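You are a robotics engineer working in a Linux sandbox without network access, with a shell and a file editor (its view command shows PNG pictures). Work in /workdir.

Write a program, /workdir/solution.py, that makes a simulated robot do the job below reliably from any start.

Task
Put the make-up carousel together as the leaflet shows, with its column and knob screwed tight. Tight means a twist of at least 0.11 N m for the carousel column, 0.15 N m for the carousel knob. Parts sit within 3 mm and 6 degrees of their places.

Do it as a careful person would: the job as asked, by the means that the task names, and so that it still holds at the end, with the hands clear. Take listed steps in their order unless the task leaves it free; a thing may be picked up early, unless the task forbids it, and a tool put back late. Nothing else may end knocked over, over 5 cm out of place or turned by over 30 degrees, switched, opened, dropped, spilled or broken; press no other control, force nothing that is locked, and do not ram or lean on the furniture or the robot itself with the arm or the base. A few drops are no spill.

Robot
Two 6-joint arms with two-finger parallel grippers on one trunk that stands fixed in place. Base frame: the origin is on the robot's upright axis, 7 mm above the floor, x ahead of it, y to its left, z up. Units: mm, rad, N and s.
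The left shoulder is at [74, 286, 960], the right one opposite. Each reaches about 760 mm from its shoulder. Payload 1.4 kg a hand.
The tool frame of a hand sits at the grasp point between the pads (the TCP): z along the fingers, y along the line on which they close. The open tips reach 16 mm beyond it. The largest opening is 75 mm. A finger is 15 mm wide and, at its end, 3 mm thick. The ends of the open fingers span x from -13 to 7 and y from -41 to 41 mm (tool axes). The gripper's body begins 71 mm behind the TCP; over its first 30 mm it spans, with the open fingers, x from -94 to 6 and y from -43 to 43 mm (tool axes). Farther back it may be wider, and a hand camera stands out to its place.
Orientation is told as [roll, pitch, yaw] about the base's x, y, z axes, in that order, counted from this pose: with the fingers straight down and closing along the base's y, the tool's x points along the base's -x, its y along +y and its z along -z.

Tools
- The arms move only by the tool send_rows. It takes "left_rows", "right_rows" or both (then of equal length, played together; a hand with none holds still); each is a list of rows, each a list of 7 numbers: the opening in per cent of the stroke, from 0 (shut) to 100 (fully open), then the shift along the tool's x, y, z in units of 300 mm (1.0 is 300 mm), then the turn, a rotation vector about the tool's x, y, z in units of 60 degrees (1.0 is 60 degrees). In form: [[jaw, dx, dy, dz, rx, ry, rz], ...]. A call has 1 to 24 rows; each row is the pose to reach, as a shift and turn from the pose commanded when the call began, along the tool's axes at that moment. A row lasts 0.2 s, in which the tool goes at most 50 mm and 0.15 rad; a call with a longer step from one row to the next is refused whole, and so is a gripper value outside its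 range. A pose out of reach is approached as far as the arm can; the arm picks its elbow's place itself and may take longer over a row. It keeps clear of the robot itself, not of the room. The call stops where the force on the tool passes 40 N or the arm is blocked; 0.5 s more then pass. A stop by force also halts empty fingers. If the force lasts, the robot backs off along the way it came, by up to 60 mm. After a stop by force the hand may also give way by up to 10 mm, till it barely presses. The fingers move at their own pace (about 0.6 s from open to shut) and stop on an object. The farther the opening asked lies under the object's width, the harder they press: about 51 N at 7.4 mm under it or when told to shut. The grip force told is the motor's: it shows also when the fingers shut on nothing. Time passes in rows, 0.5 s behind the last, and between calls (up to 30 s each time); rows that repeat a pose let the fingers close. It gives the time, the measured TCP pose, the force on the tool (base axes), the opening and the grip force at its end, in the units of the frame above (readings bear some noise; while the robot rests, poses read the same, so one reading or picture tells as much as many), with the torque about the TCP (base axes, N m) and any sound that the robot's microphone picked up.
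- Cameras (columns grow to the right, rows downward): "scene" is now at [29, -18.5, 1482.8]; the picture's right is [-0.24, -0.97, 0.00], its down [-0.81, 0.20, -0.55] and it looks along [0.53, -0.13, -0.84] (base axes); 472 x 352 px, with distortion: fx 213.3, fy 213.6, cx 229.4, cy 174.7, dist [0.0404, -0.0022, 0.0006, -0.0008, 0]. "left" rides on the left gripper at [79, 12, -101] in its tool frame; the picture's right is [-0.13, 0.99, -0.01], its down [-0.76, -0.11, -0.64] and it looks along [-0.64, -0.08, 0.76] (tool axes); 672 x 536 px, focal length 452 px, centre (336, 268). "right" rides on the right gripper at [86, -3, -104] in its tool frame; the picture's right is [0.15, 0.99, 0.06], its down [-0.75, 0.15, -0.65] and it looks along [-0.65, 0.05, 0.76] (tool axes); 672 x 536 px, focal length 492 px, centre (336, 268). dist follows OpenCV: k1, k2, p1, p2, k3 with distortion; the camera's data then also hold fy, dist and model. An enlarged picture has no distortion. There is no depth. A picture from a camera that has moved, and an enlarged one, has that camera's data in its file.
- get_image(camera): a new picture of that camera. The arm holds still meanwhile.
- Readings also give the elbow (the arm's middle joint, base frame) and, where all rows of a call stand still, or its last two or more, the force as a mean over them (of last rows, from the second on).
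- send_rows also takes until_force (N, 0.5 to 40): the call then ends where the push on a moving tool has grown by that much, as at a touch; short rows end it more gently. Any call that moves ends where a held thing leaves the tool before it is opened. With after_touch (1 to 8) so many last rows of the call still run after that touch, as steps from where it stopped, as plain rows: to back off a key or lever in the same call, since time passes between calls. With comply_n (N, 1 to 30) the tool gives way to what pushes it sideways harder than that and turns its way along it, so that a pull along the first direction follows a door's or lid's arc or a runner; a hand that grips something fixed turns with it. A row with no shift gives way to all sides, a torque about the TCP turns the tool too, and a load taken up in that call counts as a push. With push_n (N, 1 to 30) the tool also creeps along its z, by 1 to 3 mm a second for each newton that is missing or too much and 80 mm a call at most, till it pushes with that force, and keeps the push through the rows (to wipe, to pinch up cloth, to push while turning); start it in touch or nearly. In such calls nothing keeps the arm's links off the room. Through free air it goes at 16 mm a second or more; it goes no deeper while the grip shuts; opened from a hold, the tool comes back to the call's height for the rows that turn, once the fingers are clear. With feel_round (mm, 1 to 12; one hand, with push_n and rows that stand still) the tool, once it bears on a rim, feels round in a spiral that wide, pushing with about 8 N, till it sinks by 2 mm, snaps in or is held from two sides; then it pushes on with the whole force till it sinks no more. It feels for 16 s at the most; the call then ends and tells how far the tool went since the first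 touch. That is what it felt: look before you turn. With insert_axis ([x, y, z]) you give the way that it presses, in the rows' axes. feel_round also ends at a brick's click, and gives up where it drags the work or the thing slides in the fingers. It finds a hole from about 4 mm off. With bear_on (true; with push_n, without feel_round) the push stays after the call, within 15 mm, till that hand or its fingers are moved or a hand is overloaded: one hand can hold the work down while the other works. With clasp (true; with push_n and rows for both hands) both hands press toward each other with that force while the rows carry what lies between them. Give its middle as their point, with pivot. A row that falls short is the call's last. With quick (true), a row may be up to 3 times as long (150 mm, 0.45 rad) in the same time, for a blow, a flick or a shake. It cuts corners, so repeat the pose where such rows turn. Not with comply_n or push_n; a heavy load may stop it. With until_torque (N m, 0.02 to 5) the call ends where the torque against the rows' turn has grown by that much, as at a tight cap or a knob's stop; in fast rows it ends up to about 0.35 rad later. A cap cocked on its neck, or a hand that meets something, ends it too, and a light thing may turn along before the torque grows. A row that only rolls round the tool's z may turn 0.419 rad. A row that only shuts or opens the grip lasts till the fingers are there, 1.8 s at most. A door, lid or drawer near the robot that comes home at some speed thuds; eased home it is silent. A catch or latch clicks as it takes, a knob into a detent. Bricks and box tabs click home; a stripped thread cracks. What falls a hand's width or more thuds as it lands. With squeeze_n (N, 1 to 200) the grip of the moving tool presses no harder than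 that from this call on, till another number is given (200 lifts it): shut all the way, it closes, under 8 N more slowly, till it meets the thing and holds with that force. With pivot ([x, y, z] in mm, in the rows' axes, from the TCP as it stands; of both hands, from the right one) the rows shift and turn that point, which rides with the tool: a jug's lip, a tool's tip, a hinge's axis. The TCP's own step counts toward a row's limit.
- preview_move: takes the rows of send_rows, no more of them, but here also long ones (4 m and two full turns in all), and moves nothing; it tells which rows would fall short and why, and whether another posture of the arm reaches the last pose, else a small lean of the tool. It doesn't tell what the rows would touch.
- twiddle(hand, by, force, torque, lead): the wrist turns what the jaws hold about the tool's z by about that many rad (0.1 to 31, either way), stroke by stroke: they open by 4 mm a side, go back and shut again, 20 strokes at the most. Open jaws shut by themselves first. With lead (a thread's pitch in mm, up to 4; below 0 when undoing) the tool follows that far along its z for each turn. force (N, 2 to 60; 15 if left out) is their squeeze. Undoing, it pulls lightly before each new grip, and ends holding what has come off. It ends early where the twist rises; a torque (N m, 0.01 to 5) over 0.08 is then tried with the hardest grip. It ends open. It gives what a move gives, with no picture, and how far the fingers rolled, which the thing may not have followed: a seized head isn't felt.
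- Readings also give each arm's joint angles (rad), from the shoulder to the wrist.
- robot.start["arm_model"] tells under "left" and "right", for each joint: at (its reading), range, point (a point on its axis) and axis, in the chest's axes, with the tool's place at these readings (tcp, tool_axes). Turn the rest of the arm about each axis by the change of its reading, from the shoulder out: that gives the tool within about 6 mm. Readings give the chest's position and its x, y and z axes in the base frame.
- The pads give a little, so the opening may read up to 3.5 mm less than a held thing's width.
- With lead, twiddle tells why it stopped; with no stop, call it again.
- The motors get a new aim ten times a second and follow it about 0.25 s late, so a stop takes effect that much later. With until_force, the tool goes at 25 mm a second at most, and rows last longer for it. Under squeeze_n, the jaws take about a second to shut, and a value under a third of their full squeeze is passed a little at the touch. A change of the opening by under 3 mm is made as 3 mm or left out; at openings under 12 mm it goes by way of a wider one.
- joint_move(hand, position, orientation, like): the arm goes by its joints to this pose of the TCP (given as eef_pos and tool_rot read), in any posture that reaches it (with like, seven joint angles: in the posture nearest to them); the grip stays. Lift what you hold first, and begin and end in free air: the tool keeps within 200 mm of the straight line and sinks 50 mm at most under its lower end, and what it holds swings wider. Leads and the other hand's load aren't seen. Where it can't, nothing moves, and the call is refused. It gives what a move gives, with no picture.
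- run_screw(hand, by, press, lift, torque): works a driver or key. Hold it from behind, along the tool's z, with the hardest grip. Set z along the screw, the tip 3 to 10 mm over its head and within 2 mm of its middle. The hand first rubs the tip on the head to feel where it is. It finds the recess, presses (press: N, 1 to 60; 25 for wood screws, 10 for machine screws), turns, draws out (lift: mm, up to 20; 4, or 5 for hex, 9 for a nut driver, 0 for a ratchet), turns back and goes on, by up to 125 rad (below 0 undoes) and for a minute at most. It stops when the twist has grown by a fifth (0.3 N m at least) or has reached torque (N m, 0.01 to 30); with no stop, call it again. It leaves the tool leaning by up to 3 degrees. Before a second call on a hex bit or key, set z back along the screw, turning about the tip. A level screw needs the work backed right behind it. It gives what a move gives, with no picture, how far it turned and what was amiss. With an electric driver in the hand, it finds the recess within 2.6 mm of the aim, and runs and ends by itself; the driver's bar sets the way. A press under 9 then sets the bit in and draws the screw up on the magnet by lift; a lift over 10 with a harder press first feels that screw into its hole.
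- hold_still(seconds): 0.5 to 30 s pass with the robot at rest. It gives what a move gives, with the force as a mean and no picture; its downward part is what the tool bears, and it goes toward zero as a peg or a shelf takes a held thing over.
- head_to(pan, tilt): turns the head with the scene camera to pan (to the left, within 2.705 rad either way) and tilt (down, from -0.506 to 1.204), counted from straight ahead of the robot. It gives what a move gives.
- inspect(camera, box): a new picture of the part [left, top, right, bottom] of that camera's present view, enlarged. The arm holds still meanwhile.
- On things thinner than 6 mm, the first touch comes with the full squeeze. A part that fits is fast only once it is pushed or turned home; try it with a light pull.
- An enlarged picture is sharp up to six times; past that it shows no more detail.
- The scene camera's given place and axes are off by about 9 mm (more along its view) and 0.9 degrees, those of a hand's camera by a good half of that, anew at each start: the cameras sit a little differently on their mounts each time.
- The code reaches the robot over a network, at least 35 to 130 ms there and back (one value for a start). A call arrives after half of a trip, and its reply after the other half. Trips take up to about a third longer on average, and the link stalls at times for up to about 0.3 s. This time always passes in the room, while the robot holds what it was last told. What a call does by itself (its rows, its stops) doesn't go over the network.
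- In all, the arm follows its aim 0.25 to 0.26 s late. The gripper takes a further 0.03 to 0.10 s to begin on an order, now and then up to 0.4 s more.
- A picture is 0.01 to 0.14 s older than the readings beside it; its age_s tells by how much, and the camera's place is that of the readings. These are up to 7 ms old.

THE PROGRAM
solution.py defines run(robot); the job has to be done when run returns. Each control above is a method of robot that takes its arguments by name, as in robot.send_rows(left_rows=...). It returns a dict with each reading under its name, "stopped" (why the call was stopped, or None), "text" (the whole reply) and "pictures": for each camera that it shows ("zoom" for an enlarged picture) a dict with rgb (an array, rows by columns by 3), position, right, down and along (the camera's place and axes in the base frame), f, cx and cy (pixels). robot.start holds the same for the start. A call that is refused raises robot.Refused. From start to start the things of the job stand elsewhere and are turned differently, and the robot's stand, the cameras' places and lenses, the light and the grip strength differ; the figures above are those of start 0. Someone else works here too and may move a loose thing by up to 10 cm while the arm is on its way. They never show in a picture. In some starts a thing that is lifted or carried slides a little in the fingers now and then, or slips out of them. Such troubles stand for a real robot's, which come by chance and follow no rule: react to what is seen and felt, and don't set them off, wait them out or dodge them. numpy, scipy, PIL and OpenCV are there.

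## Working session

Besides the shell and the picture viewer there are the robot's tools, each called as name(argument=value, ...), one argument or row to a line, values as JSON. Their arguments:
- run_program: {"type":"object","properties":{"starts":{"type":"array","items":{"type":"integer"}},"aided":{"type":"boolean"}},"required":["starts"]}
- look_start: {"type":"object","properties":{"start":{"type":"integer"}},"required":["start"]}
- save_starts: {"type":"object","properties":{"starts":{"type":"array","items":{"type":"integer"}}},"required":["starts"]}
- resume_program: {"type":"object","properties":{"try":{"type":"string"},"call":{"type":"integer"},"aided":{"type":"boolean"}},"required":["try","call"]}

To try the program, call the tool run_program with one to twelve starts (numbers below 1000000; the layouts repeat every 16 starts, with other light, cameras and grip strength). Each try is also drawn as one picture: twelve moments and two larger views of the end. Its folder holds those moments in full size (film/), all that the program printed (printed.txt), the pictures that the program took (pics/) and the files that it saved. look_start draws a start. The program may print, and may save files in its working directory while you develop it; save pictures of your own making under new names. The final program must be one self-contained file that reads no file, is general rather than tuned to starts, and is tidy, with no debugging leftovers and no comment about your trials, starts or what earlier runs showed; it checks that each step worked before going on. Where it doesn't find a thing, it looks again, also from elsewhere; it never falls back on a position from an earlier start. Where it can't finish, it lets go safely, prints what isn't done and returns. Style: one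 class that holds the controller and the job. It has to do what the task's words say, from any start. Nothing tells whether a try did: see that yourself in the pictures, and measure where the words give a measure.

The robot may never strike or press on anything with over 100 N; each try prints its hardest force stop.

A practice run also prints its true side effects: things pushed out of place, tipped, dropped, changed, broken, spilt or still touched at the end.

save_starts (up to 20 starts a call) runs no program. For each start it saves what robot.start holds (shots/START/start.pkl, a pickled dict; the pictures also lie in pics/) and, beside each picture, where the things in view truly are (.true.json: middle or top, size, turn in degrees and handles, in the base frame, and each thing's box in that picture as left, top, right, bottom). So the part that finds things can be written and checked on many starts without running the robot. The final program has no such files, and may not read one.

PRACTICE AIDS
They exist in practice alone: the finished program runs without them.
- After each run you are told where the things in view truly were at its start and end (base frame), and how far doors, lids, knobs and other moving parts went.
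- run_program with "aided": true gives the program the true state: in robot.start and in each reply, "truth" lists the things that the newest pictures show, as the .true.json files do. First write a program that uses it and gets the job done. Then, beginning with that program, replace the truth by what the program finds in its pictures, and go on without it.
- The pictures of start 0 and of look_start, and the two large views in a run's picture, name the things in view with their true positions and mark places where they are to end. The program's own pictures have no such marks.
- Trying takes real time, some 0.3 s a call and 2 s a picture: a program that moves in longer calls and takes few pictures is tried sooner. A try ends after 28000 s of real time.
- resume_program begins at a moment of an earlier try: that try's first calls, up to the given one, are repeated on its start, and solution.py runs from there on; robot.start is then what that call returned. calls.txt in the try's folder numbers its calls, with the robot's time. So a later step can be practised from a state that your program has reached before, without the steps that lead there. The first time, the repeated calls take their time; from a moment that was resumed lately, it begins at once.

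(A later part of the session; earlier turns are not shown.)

```bash
cd /workdir && cat src/e_handling.py
```

```text
    # ------------------------------------------------------------ getting to know the scene

    def loose(self):
        return [part for part in self.known() if not (part.arm or part.fitted or part is self.holder)]

    def survey(self):
        """Clear the view of the table, check the loose parts and search for lost ones."""
        for arm in self.arms:
            self.park(arm)
        view = self.overview = self.table_view()
        self.look(view)
        self.forget_missing(view)
        self.map_table(view)
        self.find_all(view)
        self.find_holder(view)
        self.map_table(view)

    def viewpoints(self, arm, point, distance=250):
        """The hand poses, in free air, from which its camera looks at a point."""
        yaw, tilt, roll = np.multiply(grid(range(0, 360, 15), range(-45, 20, 15), (-25, 0, 25)), DEG)
        poses = (shift(*point) @ turn("z", yaw) @ turn("x", roll) @ TOOL_DOWN @ turn("y", -tilt)
                 @ shift(*-arm.mount[:3] @ (0, 0, distance, 1)))
        return poses[np.isfinite(self.approach_costs(arm, poses, STROKE, away=-40 * ABOVE))]

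    def calibrate(self, arm):
        """Learn an arm's errors from pictures of its fingers, and of the parts in many postures."""
        points = sorted((self.middle(part) for part in self.known() if part.kind != "divider"),
                        key=lambda point: length(point[:2] - arm.base[:2, 3]))
        poses = np.vstack([self.viewpoints(arm, point, 280) for point in points[:5]])
        elbows = self.joints_at(arm, poses)[:, 2]
        poses = poses[elbows >= min(np.median(elbows), 0.9)]
        joints = self.joints_at(arm, poses) * (2, 1, 1, 1, 1.5, 0.7)
        novelty = 9 - length(joints - joints.mean(0))
        for opening in (STROKE * share for share in (0.15, 0.5, 1, 1, 1, 1)):
            chosen = novelty.argmax()
            novelty = np.minimum(novelty, length(joints - joints[chosen]))
            changed, arm.jaw = arm.jaw != opening, opening
            self.travel(arm, poses[chosen])
            view = self.hand_view(arm)
            if changed:
                self.observe_fingers(view)
            self.look(view)
        self.park(arm)

    def reach_to(self, points):
        """How far points lie from each arm's upright axis."""
        return np.array([length(points[..., :2] - arm.base[:2, 3]) for arm in self.arms])

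    def room_beside(self, part, points):
        """How far spots on the table lie from a part."""
        middle = self.middle(part)
        if self.where(part)[2, 2] > 0.7 and len(part.shape.tubes):
            return length(points[:, :2] - middle[:2]) - part.shape.radius * self.scale
        return self.distance(part, points + middle * UP)

    def choose_spot(self):
        """Choose where to build: on the table, near both arms, with few parts in the way."""
        x, y = grid(np.arange(370, 600, 8), np.arange(-240, 200, 8))
        spots = np.c_[x, y, 0 * x]
        radius = self.lower.shape.radius * self.scale
        reach = self.reach_to(spots)
        cost = (reach[1] + 0.6 * reach[0] + 2 * np.maximum(reach.max(0) - 560, 0)
                + 30 * np.maximum(radius - 12 - on_map(self.table_room, spots), 0)
                + 30 * np.maximum(radius + 15 - on_map(self.free_room, spots), 0))
        for part in self.known():
            if part is not self.foot:
                overlap = np.maximum(radius + 15 - self.room_beside(part, spots), 0)
                cost += 30 * overlap if part.kind in ("holder", "divider") else 25 * (overlap > 0)
        self.spot = spots[cost.argmin()]

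    def room_for(self, part, spots):
        """How much bare table would be left round a part at each of the spots."""
        room = np.min([on_map(self.table_room, spots), on_map(self.free_room, spots),
                       length((spots - self.spot)[:, :2]) - self.lower.shape.radius * self.scale - 10]
                      + [self.room_beside(other, spots) for other in self.known()
                         if other is not part], 0)
        return room - max(part.shape.radius, part.shape.height / 2) * self.scale

    def free_spots(self, part):
        """A few bare spots that a part fits on: handy for either arm, and for both."""
        x, y = grid(np.arange(320, 700, 10), np.arange(-500, 500, 10))
        spots = np.c_[x, y, 0 * x]
        room = self.room_for(part, spots)
        cost = 2 * np.maximum(50 - room, 0) + 100 * np.maximum(12 - room, 0)
        reach = abs(self.reach_to(spots) - 400)
        return spots[[(cost + way).argmin() for way in (*reach, reach.max(0))]]

    # ------------------------------------------------------------ handling

    def resting_places(self, part):
        """Poses in which a part can be left on the table for a while."""
        rests = np.eye(4)[None]
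        if part.shape.colour == "gold":
            rests = np.r_[self.rest_poses(part)[::4], rests]
        return (shift(*self.free_spots(part).T)[:, None] @ rests).reshape(-1, 4, 4)

    def grips_here(self, part):
        """The grips of the first style that gets at a part where it is, and their costs."""
        for rank, style in enumerate(STYLES[part.kind]):
            grips = self.grips(part, style)
            costs = self.grip_costs(part, self.where(part)[None], grips)[:, 0] + 8 * rank
            if np.isfinite(costs.min()):
                break
        return grips, costs

    def take(self, part, goals):
        """Get hold of a part so that it can be set at one of the goals.

        A part out of reach is dragged nearer. Where no grip serves both ends, the
        part is first set down on the table in a handier way; a divider, which
        wouldn't stand there, is passed to the other hand.
        """
        for _ in range(7):
            if not part.arm:
                self.fetch(part, goals)
            elif np.isfinite(self.placings(part, goals)[1].min()):
                return
            elif part.kind == "divider":
                self.hand_over(part, goals)
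            else:
                self.set_down(part, self.resting_places(part))
        raise RuntimeError(f"no grip brings the {part.kind} to its place")

    def fetch(self, part, goals):
        """Pick a part up for one of the goals, or else move it so that this can be done."""
        if part.kind == "divider" and not part.marked:
            self.examine(part)
        grips, here = self.grips_here(part)
        if np.isinf(here.min()):
            return self.tow(part)
        there = self.grip_costs(part, goals, grips).min((1, 3))
        if part.kind == "divider":
            return self.pick(part, grips, here + np.minimum(there, 9)[..., None])
        if (here.min(2) + there).min() < 6:
            return self.pick(part, grips, here + there[..., None])
        rests = self.resting_places(part)
        between = self.grip_costs(part, rests, grips).min(3)
        costs = sum((between + end[:, None]).min((0, 2)) for end in (here.min(2), there))
        if np.isinf(costs.min()):
            return self.tow(part)
        self.pick(part, grips, here + between[:, costs.argmin(), :, None])
        return self.set_down(part, rests[[costs.argmin()]])

    def views_of(self, part, arm):
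        """Views of a part: from the head, then from a hand's camera on ever new sides."""
        yield self.head_view(self.middle(part))
        poses = self.viewpoints(arm, self.middle(part))
        eyes, novelty = (poses @ arm.mount)[:, :3, 3], np.inf
        for _ in range(min(3, len(poses))):
            novelty = np.minimum(novelty, length(eyes - (self.hand(arm) @ arm.mount)[:3, 3]))
            arm.jaw = STROKE
            self.travel(arm, poses[(novelty + eyes[:, 2]).argmax()])
            yield self.hand_view(arm)
        self.park(arm)
        yield self.head_view(self.middle(part))

    def examine(self, part):
        """Look from several sides at a divider that doesn't stand upright."""
        arm = self.arms[self.reach_to(self.middle(part)).argmin()]
        self.park(self.other(arm))
        seen = []
        for view in self.views_of(part, arm):
            self.look(view)
            seen.append(part.seen)
            if part.seen:
                self.observe_top(view, part)
        part.marked = True
        if seen.count(True) <= seen.count(False):
            self.lose(part)
            raise RuntimeError(f"the {part.kind} isn't as it seemed")

    def plan_tow(self, part):
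        """The arm, its pose and opening, and the step that drag a part nearer over bare table."""
        middle, pose = self.middle(part), self.where(part)
        steps = (spins(24)[:, None] @ shift([45, 70, 95]))[..., :3, 3].reshape(-1, 3)
        costs = self.reach_to(middle + steps).min(0) + sum(
            3 * np.maximum(10 - self.room_for(part, middle + share * steps), 0) for share in (0.5, 1))
        step = steps[costs.argmin()]
        frame = pose @ turn("z", np.arctan2(step[1], step[0]) - heading(pose))
        yaw, tilt, roll = np.multiply(grid(range(-40, 41, 10), range(30, 71, 2), range(-105, 106, 15)), DEG)
        plans = []
        for arm, (*point, opening) in itertools.product(self.arms, TOWS.get(part.kind, ())):
            x, y = middle[:2] - arm.base[:2, 3]
            hands = (shift(*apply(frame, self.scale * np.array([point]))[0])
                     @ turn("z", np.arctan2(y, x) + yaw) @ TOOL_DOWN @ turn("y", -tilt)
                     @ turn("z", roll) @ shift(z=-11.5))
            askew = (hands[:, :3, 1] @ pose[:3, 2]) ** 2 + hands[:, 2, 1] ** 2
            costs = self.approach_costs(arm, hands, opening, (self.other(arm),)) + askew
            if np.isfinite(costs.min()):
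                plans.append((costs.min(), arm, hands[costs.argmin()], opening, step))
        if not plans:
            raise RuntimeError(f"the {part.kind} is out of reach")
        return min(plans, key=lambda plan: plan[0])[1:]

    def tow(self, part):
        arm, hand, opening, step = self.plan_tow(part)
        self.park(self.other(arm))
        self.reach_for(arm, part, inverse(self.where(part)) @ hand, opening)
        self.nudge(arm, -8 * UP)
        self.set_jaw(arm, 0, 12)
        self.move(arm, shift(*step) @ self.hand(arm), 5)
        self.put(part, shift(*step) @ self.where(part), 2 * NUDGED)
        self.back_off(arm, opening)
        self.survey()
        if part.pose is None:
            raise RuntimeError(f"the {part.kind} was lost from sight")

    def pick(self, part, grips, costs):
        """Pick a part up with the cheapest arm and grip."""
        side, way, spin = np.unravel_index(costs.argmin(), costs.shape)
        arm, grip = self.arms[side], grips.poses[way, spin]
        self.park(self.other(arm))
        self.reach_for(arm, part, grip, self.opening_for(grips.style))
        self.close_on(arm, part, grip, grips.style)
        hand = self.hand(arm)
        for height, pace in ((8, 3), (20, 4), (RISE, 12)):
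            self.move(arm, shift(z=height) @ hand, pace)
        self.check_hold(part)
        if part.kind == "divider" and part.style is not STYLES["divider"][0]:
            self.present(part)

    def reach_for(self, arm, part, grip, opening, away=RISE * ABOVE):
        """Bring the open fingers round a part, watching it on the way."""
        planned = self.where(part)
        arm.jaw = STROKE
        self.travel(arm, backed_off(planned @ grip, away))
        for share in (0.45, 0):
            self.look(self.hand_view(arm))
            self.confirm(part)
            if length((self.where(part) - planned)[:3, 3]) > 15:
                raise RuntimeError(f"the {part.kind} has moved")
            if share:
                self.set_jaw(arm, opening)
            pose = backed_off(self.where(part) @ grip, share * away)
            self.move(arm, pose, 10)
            self.settle(arm, pose, 0.8 if part.kind == "divider" else 1.5)
        if length((pose - self.hand(arm))[:3, 3]) > 8:
            raise RuntimeError(f"the fingers don't get to the {part.kind}")

    def close_on(self, arm, part, grip, style):
        """Shut the fingers on a part, which centres it between them."""
        if style is STYLES["divider"][-1]:
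            self.nudge(arm, -7 * UP)
        # Shutting slowly spares the holder a jolt, which would topple the other dividers.
        if part.kind == "divider":
            self.set_jaw(arm, 0, 2)
        self.set_jaw(arm, 0, style.squeeze)
        width = style.width * self.scale
        if not 0.85 * width - 1.6 < arm.opening < 1.1 * width + 3:
            raise RuntimeError(f"the fingers missed the {part.kind}")
        hand, pose = self.hand(arm), self.where(part)
        closing, centre = (pose @ grip)[:3, [1, 3]].T
        across = hand[:3, 1] * (hand[:3, 1] @ (hand[:3, 3] - centre))
        self.put(part, shift(*across) @ swing(closing, hand[:3, 1], centre) @ pose,
                 (0.7, 0.25, 0.7, 0.015, 0.03, 0.01), arm=arm, frame=hand, kept=(1, 0, 1, 0, 1, 0))
        part.style = style

    def still_held(self, part):
        return part.arm.opening > 0.5 * part.style.width - 0.6

    def check_hold(self, part, *others):
        """See that a part still sits in the fingers, and how; and how it stands to others."""
        if not self.still_held(part):
            raise RuntimeError(f"the {part.kind} slipped out of the fingers")
        self.loosen(part, 0.1 * SLIPPED, self.hand(part.arm))
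        self.look(self.hand_view(part.arm))
        self.look(self.head_view(self.middle(part)), [part, *others])

    def poses_in_air(self, part, *points):
        """Poses of a part, turned every way, with its middle at one of the points."""
        turns = np.tile(np.eye(4), (1500, 1, 1))
        turns[:, :3, :3] = Rotation.from_quat(self.random.normal(size=(1500, 4))).as_matrix()
        return (shift(*np.transpose(points))[:, None] @ turns
                @ shift(z=-part.shape.height / 2)).reshape(-1, 4, 4)

    def present(self, part):
        """Turn a held divider's face to the head camera, to see how it sits in the fingers."""
        arm, eye = part.arm, self.locate_camera(self.overview)[0][:3, 3]
        point = np.array([420, 230 * arm.side, 170])
        poses = self.poses_in_air(part, point)
        hands = poses @ inverse(part.pose)
        costs = (self.pose_costs(arm, hands, arm.opening)
                 + 0.5 * length(turn_vector(inverse(self.hand(arm)) @ hands)))
        balls = self.moving_balls(arm, arm.opening)
        for k in np.flatnonzero(np.isfinite(costs)):
            hidden = hidden_by_balls(move_balls(hands[k], balls), apply(poses[k], part.shape.inside), eye)
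            costs[k] += 8 * hidden.mean() - 5 * min(abs(poses[k, :3, 1] @ unit(eye - point)), 0.7)
        self.travel(arm, hands[costs.argmin()])
        self.loosen(part, SLIPPED, self.hand(arm))
        view = self.head_view(point)
        if self.observe(view, part):
            self.observe_top(view, part)

    def plan_hand_over(self, part, goals):
        """Where to hold a divider out, and the grip and style in which the other hand takes it."""
        giver, taker = part.arm, self.other(part.arm)
        holding = move_balls(inverse(part.pose), self.moving_balls(giver, self.opening_for(part.style)))

        def apart(grip, opening):
            balls = move_balls(grip, self.moving_balls(taker, opening))
            return (cdist(balls[:, :3], holding[:, :3]) - balls[:, 3:] - holding[:, 3]).min()

        options, plans = [], []
        for style in STYLES["divider"][:-1]:
            grips = self.grips(part, style)
            there = self.grip_costs(part, goals, grips)[int(taker.side < 0)].min((0, 2))
            for way, spin in np.ndindex(grips.poses.shape[:2]):
                grip = grips.poses[way, spin]
                gap = min(apart(grip, self.opening_for(style)),
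                          apart(backed_off(grip, RISE * ALONG), STROKE) - ARMS_APART)
                # A grip that doesn't serve the goals should leave the top free for the next.
                if gap > 3:
                    options.append((min(there[way], 9 + grip[2, 3] / 20) + 10 / gap, grip, style))
        poses = self.poses_in_air(part, (400, 0, 230), (400, -90, 230), (400, 90, 230))
        giving = self.approach_costs(giver, poses @ inverse(part.pose), STROKE, (taker,), RISE * ALONG)
        poses, giving = poses[np.isfinite(giving)], giving[np.isfinite(giving)]
        for cost, grip, style in sorted(options, key=lambda option: option[0])[:30]:
            costs = giving + self.approach_costs(taker, poses @ grip, STROKE, (giver, part), RISE * ALONG)
            if np.isfinite(costs.min()):
                plans.append((cost + costs.min(), poses[costs.argmin()], grip, style))
        if not plans:
            raise RuntimeError("the divider can't be passed to the other hand")
        return min(plans, key=lambda plan: plan[0])[1:]

    def hand_over(self, part, goals):
        giver, taker, opening = part.arm, self.other(part.arm), self.opening_for(part.style)
        pose, grip, style = self.plan_hand_over(part, goals)
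        self.travel(giver, pose @ inverse(part.pose))
        self.reach_for(taker, part, grip, self.opening_for(style), RISE * ALONG)
        self.close_on(taker, part, grip, style)
        self.back_off(giver, opening, RISE * ALONG)
        self.park(giver)
        self.present(part)

    def placings(self, part, goals):
        """All poses that put a held part at one of the goals, and how awkward each is."""
        goals = (goals[:, None] @ part.style.spins).reshape(-1, 4, 4)
        hands = shift(z=3) @ goals @ inverse(part.pose)
        return goals, lean_costs(hands) + self.approach_costs(
            part.arm, hands, self.opening_for(part.style), away=(RISE - 6) * ABOVE)

    def bring_over(self, part, goals, height):
        """Carry a held part to above the handiest of the goals; gives that goal."""
        goals, costs = self.placings(part, goals)
        if np.isinf(costs.min()):
            raise RuntimeError(f"the {part.kind} can't be put in place as it is held")
        self.travel(part.arm, shift(z=height) @ goals[costs.argmin()] @ inverse(part.pose))
        return goals[costs.argmin()]

    def steer(self, part, pose, tolerance=None, pace=10):
        """Move a held part to a pose; with a tolerance, till its origin is that near."""
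        self.move(part.arm, pose @ inverse(part.pose), pace)
        if tolerance:
            self.settle(part.arm, pose @ inverse(part.pose), tolerance, pose[:3, 3])

    def back_off(self, arm, opening, away=(RISE - 5) * ABOVE):
        """Stop pushing, open the fingers so far and draw them away."""
        self.relax(arm)
        self.set_jaw(arm, opening)
        self.move(arm, backed_off(self.hand(arm), away), 10)

    def let_go(self, part, pose, spreads, parent=None):
        """Take the hand from a part that is to stay at about this pose, and look at it."""
        arm = part.arm
        self.put(part, pose, spreads, parent)
        self.back_off(arm, self.opening_for(part.style))
        self.set_jaw(arm, STROKE)
        self.look(self.hand_view(arm))

    def set_down(self, part, goals):
        """Set a held part on the table, at one of the goals."""
        goal = self.bring_over(part, goals, RISE)
        self.check_hold(part)
        self.steer(part, shift(z=8) @ goal, 3)
        self.steer(part, shift(z=-8) @ goal, pace=3)
        pose = shift(*(self.where(part) - goal)[:2, 3]) @ goal
        self.let_go(part, pose, (2, 2, 0.1, 0.003, 0.003, 0.03))

    def set_aside(self, part):
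        """Move a part to a bare spot, resting as it does now."""
        pose = shift(*-self.middle(part)[:2]) @ self.where(part)
        turns = spins(8 if pose[2, 2] < 0.7 or part.shape.fold > 1 else 1)
        goals = (shift(*self.free_spots(part).T)[:, None] @ turns @ pose).reshape(-1, 4, 4)
        self.take(part, goals)
        self.set_down(part, goals)
```

```bash
cd /workdir && cat src/f_job.py; cat tools/dev.py; cat tools/devsol.py
```

```text
    # ------------------------------------------------------------ fitting

    def clear_spot(self):
        for part in self.loose():
            room = self.room_beside(part, self.spot[None])[0] - self.lower.shape.radius * self.scale
            if room < 10 and part.kind not in ("foot", "divider"):
                self.set_aside(part)

    def place_foot(self):
        """Set the foot where both arms can work on it."""
        self.next_part("foot")
        self.choose_spot()
        self.clear_spot()
        goals = shift(*self.spot)[None]
        self.take(self.foot, goals)
        self.set_down(self.foot, goals)
        self.confirm(self.foot)
        self.foot.fitted = True

    def risk(self, part):
        """How likely it is that taking a part upsets others: through the holder, or at once."""
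        if part.kind != "divider":
            return 0
        foot = apply(self.where(part), self.scale * segment_edge((-35, 0, 9), (35, 0, 9))[:, :3])
        play = 0 if self.holder.pose is None else self.distance(self.holder, foot).min()
        return min(self.grips_here(part)[1].min(), 40) - np.clip(play, -2, 6) + 10 * (not part.marked)

    def next_part(self, kind):
        """A part of a kind that is still to be fitted; it is searched for if need be."""
        for search in (self.survey, self.search, None):
            parts = [part for part in self.known() if part.kind == kind and not part.fitted]
            if parts:
                begun = [part for part in parts if part.arm or part.parent]
                return begun[0] if begun else min(
                    parts, key=lambda part: self.risk(part) + self.mishaps ** 3 * self.random.random())
            if search:
                search()
        raise RuntimeError(f"a {kind} is nowhere to be seen")

    def free_seats(self, kind):
        seats = self.scaled(PLACES[kind].seats)
        for part in self.of_kind(kind):
            if part.fitted:
                seats = seats[length((seats - part.seat)[:, :3, 3]) > 10]
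        return seats

    def carrier_for(self, part):
        return self.of_kind(PLACES[part.kind].on)[0]

    def seat_of(self, part):
        """Where a part is to sit, in the world."""
        return self.where(self.carrier_for(part)) @ part.seat

    def offset(self, part):
        """A part's pose, counted from its seat."""
        return inverse(self.seat_of(part)) @ self.where(part)

    def lower_to(self, part, height, lean=None):
        """Lower a held part gently to a height over its seat; False if it sticks before.

        With a lean, it is kept in line with a spot that far from the seat's middle.
        """
        def offset():
            return (self.where(part) - self.seat_of(part))[:3, 3]

        aim = offset()[2]
        while offset()[2] > height:
            if aim < offset()[2] - 9:
                return False
            step = np.clip(offset()[2] - height, 2.5, 2.5 if lean is not None else 8)
            aside = (0, 0) if lean is None else np.clip(0.6 * (lean - offset())[:2], -1.2, 1.2)
            self.nudge(part.arm, np.r_[aside, -step])
            aim -= step
        return True

    def insert(self, part):
        """Lower a held part from above into its seat; where it sticks, lift it and give False."""
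        arm, place = part.arm, PLACES[part.kind]
        mouth, plate = place.mouth * self.scale, part.kind == "divider"
        # A divider comes down clear of the hub, then finds its slot by leaning on it.
        outward = unit(self.where(self.carrier_for(part))[:3, :2] @ part.seat[:2, 3]) * plate
        for spare, tolerance in ((13, 1.5), (5, 0.8)):
            self.check_hold(part, self.carrier_for(part))
            self.steer(part, shift(*2 * outward + (mouth + spare) * UP) @ self.seat_of(part), tolerance)
        if plate:
            self.nudge(arm, -2.5 * outward)
        self.lower_to(part, mouth + 0.5, -outward)
        for height, radii in ((mouth - 6, (3, 6)), (place.thread + 2.5, (3,))):
            # Circling would only spin the tier under a divider.
            for radius in () if plate else radii:
                if not self.lower_to(part, height):
                    self.wiggle(arm, radius)
            if not self.lower_to(part, height):
                break
        self.loosen(self.foot, 0.5 * NUDGED)
        if self.offset(part)[2, 3] < place.thread + 4:
            return True
        self.steer(part, shift(z=mouth + 15 - self.offset(part)[2, 3]) @ self.where(part), pace=5)
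        self.loosen(part, 0.5 * SLIPPED, self.hand(arm))
        return False

    def lay_on(self, kind):
        """Bring the next part of a kind to its seat, or to the start of its thread."""
        part, place = self.next_part(kind), PLACES[kind]
        carrier, seats = self.carrier_for(part), self.free_seats(kind)
        for _ in range(3):
            self.take(part, self.where(carrier) @ seats)
            arm, frame = part.arm, self.where(carrier)
            part.seat = inverse(frame) @ self.bring_over(part, frame @ seats, place.mouth * self.scale + 28)
            if self.insert(part) or self.insert(part):
                break
            if kind == "divider":
                self.present(part)
        else:
            raise RuntimeError(f"the {kind} doesn't go into its seat")
        self.let_go(part, shift(z=place.thread) @ self.seat_of(part), (1, 1, 3, 0.04, 0.04, 0.04), carrier)
        self.check_seat(part, arm, place.thread)

    def confirm(self, part):
        """Make sure that a part was seen where it is thought to be."""
        if not part.seen:
            self.look(self.head_view(self.middle(part)), [part])
        if part.seen is False:
            raise RuntimeError(f"the {part.kind} isn't where it should be")

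    def sits(self, part, thread):
        """Whether a part is in its seat, or on the start of its thread above it."""
        offset = shift(z=-thread) @ self.offset(part)
        angles = turn_vector(offset @ turn("z", -heading(offset) * (part.shape.fold == 1)))
        # A part that is down on a pin is in place, though it hides what it has pushed along.
        weights = (1, 1, 1) if part.kind in COUNTS else (0.2, 0.2, 1)
        return length(offset[:3, 3] * weights) < 2.5 + thread / 3 and length(angles) < 5 * DEG

    def check_seat(self, part, arm, thread=0):
        """Look till a part is seen to sit right, and take it as fitted from then on."""
        views = self.views_of(part, arm)
        while not (part.seen and self.sits(part, thread)):
            view = next(views, None)
            if view is None:
                raise RuntimeError(f"the {part.kind} doesn't sit right")
            self.loosen(self.foot, 0.5 * NUDGED)
            self.loosen(part, (1, 1, 2, 0.03, 0.03, 0.03))
            self.look(view)
        spin = turn("z", heading(self.offset(part)) * (part.shape.fold > 2))
        if part is self.lower:
            self.foot.pose = shift(*(self.where(part) - self.seat_of(part))[:2, 3]) @ self.foot.pose
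        self.put(part, shift(z=thread) @ self.seat_of(part) @ spin,
                 (0.3, 0.3, 0.4 + thread / 3, 0.005, 0.005, 0.01), part.parent,
                 kept=(0, 0, 0, 0, 0, part.shape.fold > 2))
        part.fitted = True

    # ------------------------------------------------------------ screwing

    def plan_stroke(self, arm, part):
        """The grips on a part along the longest clockwise stroke that an arm has room for."""
        style, best, best_worth = part.style, None, 6
        contact = self.scaled(style.contacts[-1, 0])
        for hand in style.hands[style.hands[:, 2, 2] < -0.6]:
            grips = spins(48)[::-1] @ contact @ hand
            poses = shift(z=[[0], [-8]]) @ self.where(part) @ grips
            good = (np.isfinite(self.pose_costs(arm, poses, self.opening_for(style), (part,)))
                    & (joint_room(self.joints_at(arm, poses)) > 2 * JOINT_SPARE)).all(0)
            for first in np.flatnonzero(good & ~np.roll(good, 1)):
                count = np.roll(good, -first).argmin()
                if count * hand[2, 2] ** 2 > best_worth:
                    best, best_worth = np.roll(grips, -first, 0)[:count], count * hand[2, 2] ** 2
        if best is None:
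            raise RuntimeError(f"there is no room to turn the {part.kind}")
        return best

    def plan_brace(self, arm):
        """A divider to hold the carousel by, and a grip on it that leans far outward."""
        dividers = self.of_kind("divider")
        spin, depth, tilt = grid((0, np.pi), (-20, -10, 10, 20), np.r_[-55:-30:5, 45:80:5] * DEG)
        grips = (self.scaled(shift(depth, 0, 38)) @ turn("z", spin) @ TOOL_DOWN @ turn("y", -tilt)
                 @ shift(1.5, 0, -10))
        poses = np.array([self.where(part) @ grips for part in dividers])
        balls = move_balls(inverse(self.where(self.lower)) @ poses, self.moving_balls(arm, 0))
        # The space above the carousel belongs to the hand that screws.
        intrusion = (np.minimum(160 - length(balls[..., :2]), balls[..., 2] - 100) + balls[..., 3])
        costs = (self.approach_costs(arm, poses, 20, (self.other(arm),), RISE * BEHIND)
                 + 0.03 * intrusion.max(-1) + (tilt < 0))
        if np.isinf(costs.min()):
            raise RuntimeError("there is no room to hold the carousel")
        which, way = np.unravel_index(costs.argmin(), costs.shape)
        return dividers[which], grips[way]

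    def sweep(self, arm, poses, **options):
        """Take the hand through poses, pressing down a little and losing its sideways lag."""
        lag = (arm.aim - arm.read)[:3, 3]
        self.play(arm, [shift(*lag[:2] * fade, -4) @ self.reading_for(arm, pose)
                        for pose, fade in zip(poses, np.linspace(1, 0, len(poses)))], **options)

    def run_down(self, arm, part):
        """Turn a part stroke by stroke; True once it withstands the twist.

        A stroke starts with a firm grip, which tightens a part that is down. It goes
        on with a light one, which slips where the part meets its seat.
        """
        grips = self.plan_stroke(arm, part)
        opening = self.opening_for(part.style)
        self.reach_for(arm, part, grips[0], opening, 45 * ABOVE)
        for turns in np.arange(0, MOST_TURNS, (len(grips) - 1) / 48):
            height = max(PLACES[part.kind].thread - PITCH * turns, 0)
            poses = shift(z=height - self.offset(part)[2, 3]) @ self.where(part) @ grips
            self.settle(arm, poses[0], 1.5)
            self.set_jaw(arm, 0)
            if arm.opening < 0.7 * part.style.width:
                raise RuntimeError(f"the fingers missed the {part.kind}")
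            for step in range(2, 6):
                self.sweep(arm, poses[step - 1:step + 1])
                twist = self.reply[arm.name + "_wrist_torque"][2]
                if twist < SNUG:
                    break
                if twist > TIGHT or step == 5:
                    return True
            self.sweep(arm, poses[step:], squeeze_n=10)
            self.relax(arm)
            self.set_jaw(arm, opening)
            reached = length(turn_vector(inverse(poses) @ self.hand(arm))).argmin()
            self.sweep(arm, poses[reached::-1])
        return False

    def screw(self, kind):
        """Screw a part tight, while the other hand keeps the carousel from turning along."""
        part = self.of_kind(kind)[0]
        arm = self.arms[self.reach_to(self.middle(part)).argmin()]
        helper = self.other(arm)
        self.park(arm)
        divider, grip = self.plan_brace(helper)
        self.reach_for(helper, divider, grip, 20, RISE * BEHIND)
        self.set_jaw(helper, 0, 45)
        tight = self.run_down(arm, part)
        self.loosen(self.foot, 0.5 * NUDGED)
        self.back_off(arm, self.opening_for(part.style))
        self.back_off(helper, 20, RISE * BEHIND)
        self.park(helper)
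        if not tight:
            raise RuntimeError(f"the {kind} doesn't get tight")
        self.put(part, self.seat_of(part), (0.5, 0.5, 3, 0.02, 0.02, 0), part.parent)
        self.set_jaw(arm, STROKE)
        self.look(self.hand_view(arm))
        self.check_seat(part, arm)
        part.tight = True

    # ------------------------------------------------------------ the whole job

    def search(self):
        """Look over the table for lost parts with the hands' cameras."""
        for arm, x, y in itertools.product(self.arms, (420, 600), (90, 320)):
            poses = self.viewpoints(arm, np.array([x, y * arm.side, 0]), 380)
            if len(poses) and len(self.known()) < len(self.parts):
                self.park(self.other(arm))
                arm.jaw = STROKE
                self.travel(arm, poses[(poses @ arm.mount)[:, 2, 2].argmin()])
                view = self.hand_view(arm)
                self.look(view)
                self.find_all(view)

    def prepare(self):
        """Find the parts, and learn the errors of the arms and cameras on them."""
        self.note(self.robot.head_to(pan=0, tilt=0.97))
        self.survey()
        if len(self.known()) < 5:
            raise RuntimeError("the parts are not to be seen")
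        for arm in self.arms:
            self.calibrate(arm)
        self.survey()
        self.prepared = True

    def withdraw(self, arm):
        """Open the fingers a little and draw them away from things, the way that has most room."""
        opening = min(arm.opening + 14, STROKE)
        aways = 50 * np.array([ABOVE, BEHIND, (ABOVE + BEHIND) / 2])
        poses = np.array([[backed_off(self.hand(arm), share * away) for share in (0.3, 0.6, 1)]
                          for away in aways])
        gaps = self.gaps(arm, move_balls(poses, self.moving_balls(arm, opening))).min(2)
        self.back_off(arm, opening, aways[np.minimum(gaps, 10).sum(1).argmax()])

    def recover(self):
        """After a mishap: get the hands clear and see anew where everything is."""
        for arm in sorted(self.arms, key=lambda arm: -arm.read[2, 3]):
            part = self.held(arm)
            if part and not self.still_held(part):
                self.lose(part)
            if self.held(arm):
                self.move(arm, shift(z=40) @ self.hand(arm))
                if part.kind == "divider":
                    return
                self.set_down(part, self.resting_places(part))
            elif self.gaps(arm, self.robot_balls(arm)).min() < 20:
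                self.withdraw(arm)
        self.survey()

    def persist(self, step, *arguments):
        """Carry a step out, starting over after mishaps; False if it doesn't succeed."""
        for self.mishaps in range(ATTEMPTS):
            try:
                if self.mishaps:
                    self.recover()
                step(*arguments)
                return True
            except (RuntimeError, self.robot.Refused) as trouble:
                print(f"Trouble: {trouble}.")
        return False

    def steps_left(self):
        """What is still to be done, in the leaflet's order."""
        steps = [] if self.prepared else [("finding the parts", self.prepare)]
        if not self.foot.fitted:
            steps.append(("placing the foot", self.place_foot))
        for kind, place in PLACES.items():
            for part in self.of_kind(kind):
                if not part.fitted:
                    steps.append((f"fitting the {kind}", self.lay_on, kind))
                if place.thread and not part.tight:
                    steps.append((f"tightening the {kind}", self.screw, kind))
        return steps

    def run(self):
        for _ in range(MOST_STEPS):
            if not self.steps_left():
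                self.persist(self.survey)
            if not (self.steps_left() and self.persist(*self.steps_left()[0][1:])):
                break
        left = ", ".join(step[0] for step in self.steps_left())
        print(f"Not done: {left}." if left else "The carousel is built.")


def run(robot):
    CarouselJob(robot).run()
"""development wrapper: logging, overlays, checkpoints"""
import os; os.environ['OMP_NUM_THREADS']=os.environ['OPENBLAS_NUM_THREADS']='1'
import re,sys,pickle,time,traceback,functools; sys.path.insert(0,'/workdir/tools')
from off import *
def tw(T): return np.r_[T[:3,3],turn_vector(T)/DEG].round(1)
def show(a):
    if isinstance(a,Record): return getattr(a,'kind',None) or getattr(a,'name','view')
    if isinstance(a,np.ndarray): return str(a[:3,3].round(1)) if a.shape==(4,4) else str(a.round(1)) if a.size<7 else '#%d'%len(a)
    if isinstance(a,float): return '%.2f'%a
    if isinstance(a,(list,tuple)): return '['+','.join(map(show,a))+']'
    return str(a)[:30]
class Proxy:
    def __init__(s,robot,n=0): s._r=robot; s.start=robot.start; s.Refused=robot.Refused; s.n=n; s.truth=robot.start.get('truth')
    def __getattr__(s,name):
        def f(**kw):
            s.n+=1; r=getattr(s._r,name)(**kw)
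            if r.get('pictures') and 'truth' in r: s.truth=r['truth']
            return r
        return f
class Dev(CarouselJob):
    depth=0
    def log(s,*a): print(f"{s.robot.n:4d} {s.reply['time_s']:4.0f}"+' '*s.depth,*a,file=open('log.txt','a'))
    def checkpoint(s,name):
        d={k:v for k,v in vars(s).items() if k not in('robot','depth','fits')}
        if d['overview']: d['overview']=Record(**{**vars(s.overview),'image':None,'fields':{}})
        pickle.dump((s.robot.n,d),open(f'cp{s.robot.n}.pkl','wb')); s.log('CHECKPOINT',name)
    @classmethod
    def restore(cls,robot,path):
        s=cls.__new__(cls); n,d=pickle.load(open(path,'rb')); vars(s).update(d)
        if robot: s.robot=Proxy(robot,n)
        return s
    def fit(s,view,part,*a,**k):
        f=super().fit(view,part,*a,**k); part.last=max(getattr(part,'last',(0,0)),(f.score,len(f.edges)) if f else (0,0)); return f
    def look(s,view,parts=None):
        ps=parts or s.known(); before=[p.pose.copy() for p in ps]; h=view.arm and s.hand(view.arm)
        for p in ps: p.last=(0,0)
        if KEEP:
            d={k:v for k,v in vars(s).items() if k not in('robot','depth','overview','lens','table_room','free_room')}; d['truth']=s.robot.truth
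            v=Record(**{**vars(view),'image':cv2.imencode('.jpg',view.image.round().astype(np.uint8),[1,97])[1],'fields':{}})
            pickle.dump((d,v,parts),open(f'v{s.robot.n:04d}.pkl','wb'))
        super().look(view,parts)
        t=''
        for p,b in zip(ps,before):
            if p.seen is not None or p.arm:
                d=inverse(b)@p.pose; t+=f" {p.kind[:3]}{'*' if p.arm else ''}{'' if p.seen else '?' if p.seen is None else '!'}{p.last[0]*100:.0f}"
                if length(d[:3,3])>1.2 or length(turn_vector(d))>.03: t+=f"({length(d[:3,3]):.1f},{length(turn_vector(d))/DEG:.0f}d)"
        s.log('look',view.arm.name[0]+' %.1f'%length((s.hand(view.arm)-h)[:3,3]) if view.arm else 'H',t)
        cv2.imwrite(f'o{s.robot.n:04d}.jpg',overlay(s,view,sc=1.5)[...,::-1])
    def settle(s,arm,pose,*a,**k):
        n=s.robot.n; super().settle(arm,pose,*a,**k); H=s.hand(arm)
        s.log('settled',s.robot.n-n,(H-pose)[:3,3].round(1),'%.1fd'%(length(turn_vector(H@inverse(pose)))/DEG),'lag',(arm.aim-arm.read)[:3,3].round(0),'room %.2f'%joint_room(arm.joints))
    def set_jaw(s,arm,*a,**k):
        super().set_jaw(arm,*a,**k)
        if arm.jaw==0: s.log('jaw',arm.opening,s.reply[arm.name+'_grip_force'])
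    def close_on(s,arm,part,grip):
        super().close_on(arm,part,grip)
        if part.kind=='divider': s.look(s.hand_view(arm))
    def move(s,arm,pose,*a,**k):
        super().move(arm,pose,*a,**k)
        if sys._getframe(1).f_code.co_name=='pick': s.log('lift',(s.hand(arm)-pose)[:3,3].round(1))
    def note(s,reply):
        super().note(reply)
        t=reply.get('text','')
        for l in t.split('\n'):
            if re.search('out of reach|sound|heard|crack|thud|click|blocked',l) and hasattr(s.robot,'n'):
                s.log('TEXT',l[:420])
                if 'reach' in l or 'blocked' in l: s.log('JOINTS',*[a.joints.round(2) for a in s.arms])
KEEP=True
def traced(name):
    g=getattr(Dev,name)
    def f(s,*a,**k):
        s.log(name,*map(show,a)); s.depth+=1; t=time.process_time()
        try: return g(s,*a,**k)
        except Exception as e:
            if not getattr(e,'told',0): s.log('RAISE',repr(e)[:250]); e.told=1
            raise
        finally: s.depth-=1
    f.__name__=name; setattr(Dev,name,f)
for n in 'survey calibrate take pick reach_for bring_over let_go set_down set_aside place_foot lay_on tow screw recover search wiggle check_seat run_down insert withdraw'.split():
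    if hasattr(Dev,n): traced(n)
def _off(s,part):
    r=CarouselJob.offset(s,part)
    if sys._getframe(1).f_code.co_name in('insert','lay_on','sits'): s.log('offset',sys._getframe(1).f_code.co_name,tw(r))
    return r
Dev.offset=_off
def _sweep(s,arm,poses,**k):
    CarouselJob.sweep(s,arm,poses,**k); s.log('sweep',len(poses),s.reply[arm.name+'_wrist_torque'][2],s.reply[arm.name+'_grip_force'],(s.hand(arm)-poses[-1])[:3,3].round(),s.reply['stopped'] or '')
Dev.sweep=_sweep
def _persist(s,step,*a):
    r=CarouselJob.persist(s,step,*a); s.checkpoint('%s %s %s cpu %.0f'%(step.__name__,a,r,time.process_time())); return r
Dev.persist=_persist
def main(robot,cp=None):
    s=Dev.restore(robot,cp) if cp else Dev(Proxy(robot))
    core.print=lambda *a: s.log('PRINT',*a)
    try: s.run()
    except Exception: s.log('CRASH',traceback.format_exc())

def resume(robot):
    import glob
    """resume from the checkpoint named in /workdir/tmp/resume.txt whose time matches"""
    best=None
    for f in open('/workdir/tmp/resume.txt').read().split():
        d=pickle.load(open(f,'rb'))[1]; e=abs(d['reply']['time_s']-robot.start['time_s'])+length(np.subtract(d['reply']['right_eef_pos'],robot.start['right_eef_pos']))*10
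        if best is None or e<best[0]: best=(e,f)
    main(robot,best[1])
import sys; sys.path.insert(0,'/workdir/tools')
from dev import *
def run(robot): resume(robot) if robot.start['time_s']>1 else main(robot)
```

```bash
cd /workdir && cat tools/off.py tools/st.py tools/ed.py tools/sum.sh tools/lg.sh tools/ov.sh tools/tq.sh build.sh; cat tmp/d1.py; ls runs | tr '\n' ' ' | cut -c1-1500; df -h . | tail -1
```

```text
"""offline helpers on recorded data"""
import os; os.environ['OMP_NUM_THREADS']=os.environ['OPENBLAS_NUM_THREADS']='1'
import sys,pickle,time; sys.path.insert(0,'/workdir/tools')
from core import *
import core
cv2.setNumThreads(1)
np.set_printoptions(precision=2,suppress=True,linewidth=170)
NAMES={'carousel foot':'foot','ball ring':'ring','lower carousel tier':'lower tier','carousel divider':'divider','upper carousel tier':'upper tier','brush cup':'cup','carousel column':'column','carousel knob':'knob'}
def load(run):
    D=pickle.load(open(f'/workdir/runs/{run}/rec.pkl','rb'))['rec']
    start={'pictures':{'scene':None}}
    for h in('left','right'):
        r=[x for x in D if x['tag'][0]==h][0]; start['pictures'][h]=r['pic']; start.update({k:v for k,v in r['read'].items() if k.startswith(h)})
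    return D,Record(start=start)
def overlay(job,view,parts=None,sc=1.5,col=(0,255,0)):
    img=cv2.resize(view.image.clip(0,255).astype(np.uint8),None,fx=sc,fy=sc,interpolation=cv2.INTER_CUBIC)
    C=inverse(job.locate_camera(view)[0])
    for p in parts or job.known():
        T=job.where(p); e=job.visible_edges(view,p,T,C@T)
        for q in project(view,apply(C@T,e[:,:3])): cv2.circle(img,tuple(np.round((q+.5)*sc*8-4).astype(int)),7,col,-1,cv2.LINE_AA,3)
    return img
def save(name,ims,cols=2):
    h=max(i.shape[0] for i in ims);w=max(i.shape[1] for i in ims)
    M=np.zeros((h*((len(ims)+cols-1)//cols),w*cols,3),np.uint8)
    for k,i in enumerate(ims): M[k//cols*h:k//cols*h+i.shape[0],k%cols*w:k%cols*w+i.shape[1]]=i
    cv2.imwrite(name,M[...,::-1])
def surveyed(run):
    D,robot=load(run); job=CarouselJob(robot)
    tiles=[x for x in D if x['tag']==('zoom','tile')]; job.note(tiles[0]['read'])
    it=iter([tiles[k] for k in (0,1,4,5,2,3)]); job.enlarged=lambda *a: next(it)['pic']
    v=job.overview=job.table_view(); job.map_table(v)
    for kind in ('lower tier','upper tier','foot','cup','divider','column','knob','ring'):
        job.find(v,kind)
    return D,job,v
def errors(job,truth,off=0):
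    out=[]
    for p in job.parts:
        if p.pose is None: out.append([np.nan]*3); continue
        m=job.middle(p)+[0,0,job.state[0]]
        c=np.array([t['centre'] for t in truth if NAMES.get(t['name'])==p.kind]+[[0,0,0]]); out.append(m-c[length(c-m+off).argmin()])
    return np.array(out)
RUNS=[f'007_start{s}' for s in (1,2,3,4,6,7,8,9,10,11,12,14)]
def aligned(job,truth):
    E=errors(job,truth); E=errors(job,truth,np.nanmedian(E,0)); k=~np.isnan(E[:,0]); E=E[k]; X=np.array([job.middle(p) for p in job.known()]); w=np.ones(len(E))
    for it in range(8):
        X=X-w@X/w.sum(); E=E-w@E/w.sum(); t=np.cross(UP,X); E=E-t*(w@(t*E).sum(1))/(w@(t*t).sum(1)); w=1/(1+length(E)**2)
    return E
import sys; sys.path.insert(0,'/workdir/tools')
from off import *
import glob
def state(run,start,n):
    d,v,parts=pickle.load(open(f'/workdir/runs/{run:03d}_start{start}/v{n:04d}.pkl','rb'))
    j=CarouselJob.__new__(CarouselJob)
    cps=sorted(int(f.split('cp')[-1][:-4]) for f in glob.glob(f'/workdir/runs/{run:03d}_start{start}/cp*.pkl'))
    if cps: vars(j).update(pickle.load(open(f'/workdir/runs/{run:03d}_start{start}/cp{([c for c in cps if c<=n] or cps[:1])[-1]}.pkl','rb'))[1])
    vars(j).update(d); v.image=cv2.imdecode(v.image,1).astype(np.float32)
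    for p in j.parts: p.shape=SHAPES[p.kind]
    return j,v
def tw(T): return np.r_[T[:3,3],turn_vector(T)/DEG].round(1)
def truth(j,*kinds):
    return [(NAMES.get(t['name'],t['name'])[:3],t['centre'],t.get('yaw'),t.get('tilt')) for t in j.truth or [] if NAMES.get(t['name']) in kinds]
"""tiny edit helper: sub(file, old, new)"""
import glob
def sub(old,new,count=1):
    hits=[f for f in glob.glob('/workdir/src/[a-z]_*.py') if old in open(f).read()]
    assert len(hits)==1,(len(hits),old[:80])
    s=open(hits[0]).read(); assert count==0 or s.count(old)==count,(s.count(old),old[:80])
    open(hits[0],'w').write(s.replace(old,new))
def redef(name,new):
    """replace a whole function/method by name"""
    import re
    for f in glob.glob('/workdir/src/[a-z]_*.py'):
        L=open(f).read().split('\n')
        for i,l in enumerate(L):
            m=re.match(r'( *)def '+name+r'\(',l)
            if m and len(m.group(1))<=4:
                ind=len(m.group(1)); j=i+1
                while j<len(L) and (not L[j].strip() or len(L[j])-len(L[j].lstrip())>ind): j+=1
                if new.strip():
                    while not L[j-1].strip(): j-=1
                L[i:j]=new.strip('\n').split('\n') if new.strip() else []
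                open(f,'w').write('\n'.join(L)); return
    raise KeyError(name)
#!/bin/sh
for d in /workdir/runs/$1_start*; do echo "== ${d##*/} $(grep -c 'CHECKPOINT.*True' $d/log.txt) steps; $(grep CHECKP $d/log.txt | tail -1 | awk '{print $1" calls "$2" s cpu "$NF}')"; grep -E 'RAISE|Not done|CRASH|Error|VERDICT' $d/log.txt | sed 's/RuntimeError//; s/RAISE//; s/  */ /g' | cut -c1-${2:-110} | uniq -c -f3 | sed 's/^ *1 //; s/^ *//' ; done
#!/bin/sh
# lg.sh run start from to [exclude]
awk -v a=$3 -v b=$4 '$1>=a && $1<=b' /workdir/runs/$1_start$2/log.txt | grep -v -E "${5:-xxxx}" | sed -E 's/^ *([0-9]+) +[0-9]+ +/\1 /; s/  +/ /g; s/\[ /[/g; s/\[2,2,.*\]//; s/RuntimeError//' | cut -c1-130
#!/bin/bash
# ov.sh run start cols scale calls...
d=/workdir/runs/$1_start$2; c=$3; s=$4; shift 4; f=""; for n in "$@"; do f="$f $d/o$(printf %04d $n).jpg"; done; python /workdir/tools/mont.py /workdir/tmp/a.png $c $s $f
#!/bin/sh
# per screw: first-step torque of each stroke, last stroke in full
for d in /workdir/runs/$1_start*; do echo -n "${d##*_} "; awk '/run_down/{printf " | %s:", $5; f=1} f&&/ jaw /{printf " /"} f&&/sweep 2 /{printf " %s", $5} /check_seat|RAISE/{f=0} END{print ""}' $d/log.txt | sed 's/ 0\./ ./g; s/\/ /\//g'; done
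#!/bin/sh
cd /workdir && cat src/[a-z]_*.py > tools/core.py && python -m py_compile tools/core.py
import sys; sys.path.insert(0,'tools')
from st import *
ims=[]
for run,st,n in ((21,2,300),(21,2,320),(21,2,364),(21,11,47),(21,11,260)):
    try: j,v=state(run,st,n)
    except FileNotFoundError: print('no',n); continue
    for p in j.parts: p.upright=np.inf
    j.look(v)
    j.forget_missing(v)
    if n in(364,):
        for p in j.loose():
            if p.kind=='divider': j.lose(p)
    t=time.time(); k=len(j.known()); j.find_all(v)
    print(st,n,'found',len(j.known())-k,round(time.time()-t,1),[(a[1],a[2],a[3]) for a in truth(j,'divider') if a[3]])
    for p in j.of_kind('divider'):
        if p.pose is not None and not p.marked:
            j.observe_top(v,p); print('  ',(j.middle(p)+[0,0,j.state[0]]).round(),round(np.arccos(j.where(p)[2,2])/DEG),round(j.fit(v,p).score,2),round(p.upright,1))
    c=project(v,apply(inverse(j.locate_camera(v)[0]),j.middle(j.holder)[None]))[0]*2
    ims.append(overlay(j,v,j.of_kind('divider') and [p for p in j.known() if p.kind=='divider'],sc=2)[int(c[1])-160:int(c[1])+110,int(c[0])-170:int(c[0])+190])
save('tmp/a.png',ims,3)
002_start0 003_start0 004_start0 004_start5 006_start0 007_start1 007_start10 007_start11 007_start12 007_start14 007_start2 007_start3 007_start4 007_start6 007_start7 007_start8 007_start9 008_start2 009_start10 009_start26 010_start21 010_start3 010_start40 011_start3 011_start6 011_start9 012_start9 013_start9 014_start9 015_start9 016_start9 017_start0 017_start1 017_start10 017_start11 017_start6 017_start9 018_start6 019_start10 019_start11 020_start10 020_start11 020_start23 021_start0 021_start1 021_start10 021_start11 021_start2 021_start3 021_start4 021_start5 021_start6 021_start7 021_start8 021_start9 022_start0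 022_start12 022_start13 022_start14 022_start15 022_start2 022_start3 022_start4 022_start5 022_start6 022_start7 022_start8 023_start14 
/dev/vda        252G  9.5G   72G  12% /
```

```bash
cd /workdir && tools/tq.sh 022 | cut -c1-260; grep -il -E "crack" runs/022_start*/*.txt | head; ls runs/022_start0 | grep -v -E '^(o|v|cp)[0-9]' | head
```

```text
start0  | column: /.05 /.07 /-0.01 /.1 /.05 /.07 /1.21 | knob: /.1 /.1 /.1 /.09 /.1 /.08 /.05 /.09 /.05 /.02 /.1 /.56
start12  | column: /.08 /.06 /.07 /.08 /.07 /.49 | knob: /.11 /.06 /.1 /.08 /.08 /.08 /.08 /-0.03 /.09 /.66
start13  | column: /.09 /.07 /.08 /.06 /.85 | knob: /.04 /.09 /.04 /.06 /.06 /.04 /.06 /.07 /.07 /.48
start14 
start15 
start2  | column: /.04 /.08 /.07 /.01 /.06 /.09 /1.21 | knob: /.09 /.05 /.06 /.05 /.07 /.08 /.08 /.08 /.48
start3  | column: /.02 /.02 /.02 /.08 /.06 /.02 /.38 .81 | knob: /.07 /.03 /.08 /.08 /.01 /.05 /.07 /.09 /.04 /.08 /.01 /.42 .36 .74
start4  | column: /.11 /.04 /.06 /.08 /.07 /.06 /.11 /.04 /.62 | knob: /.09 /.06 /.09 /.02 /.09 /.05 /.09 /.11 /.04 /.09 /.11 /.09 /.08 /.04 /.03 /.31 .57
start5  | column: /.09 | column: /.09
start6  | column: /.04 /.07 /.11 /.04 /.08 /.67 | knob: | knob: /.04 /.05 /.12 /.06 /.08 /.05 /.04 /.09 /.07 /.03 /.03 /.08 /.05 /.44
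start7 
start8  | column: /.04 /.08 /.04 /-0.05 /.05 /.08 /.46 | knob: /.06 /.08 /.09 /.07 /.07 /.09 /.06 /.06 /.08 /.07 /.39 .58
calls.txt
film
film.png
log.txt
pics
printed.txt
solution.py
```

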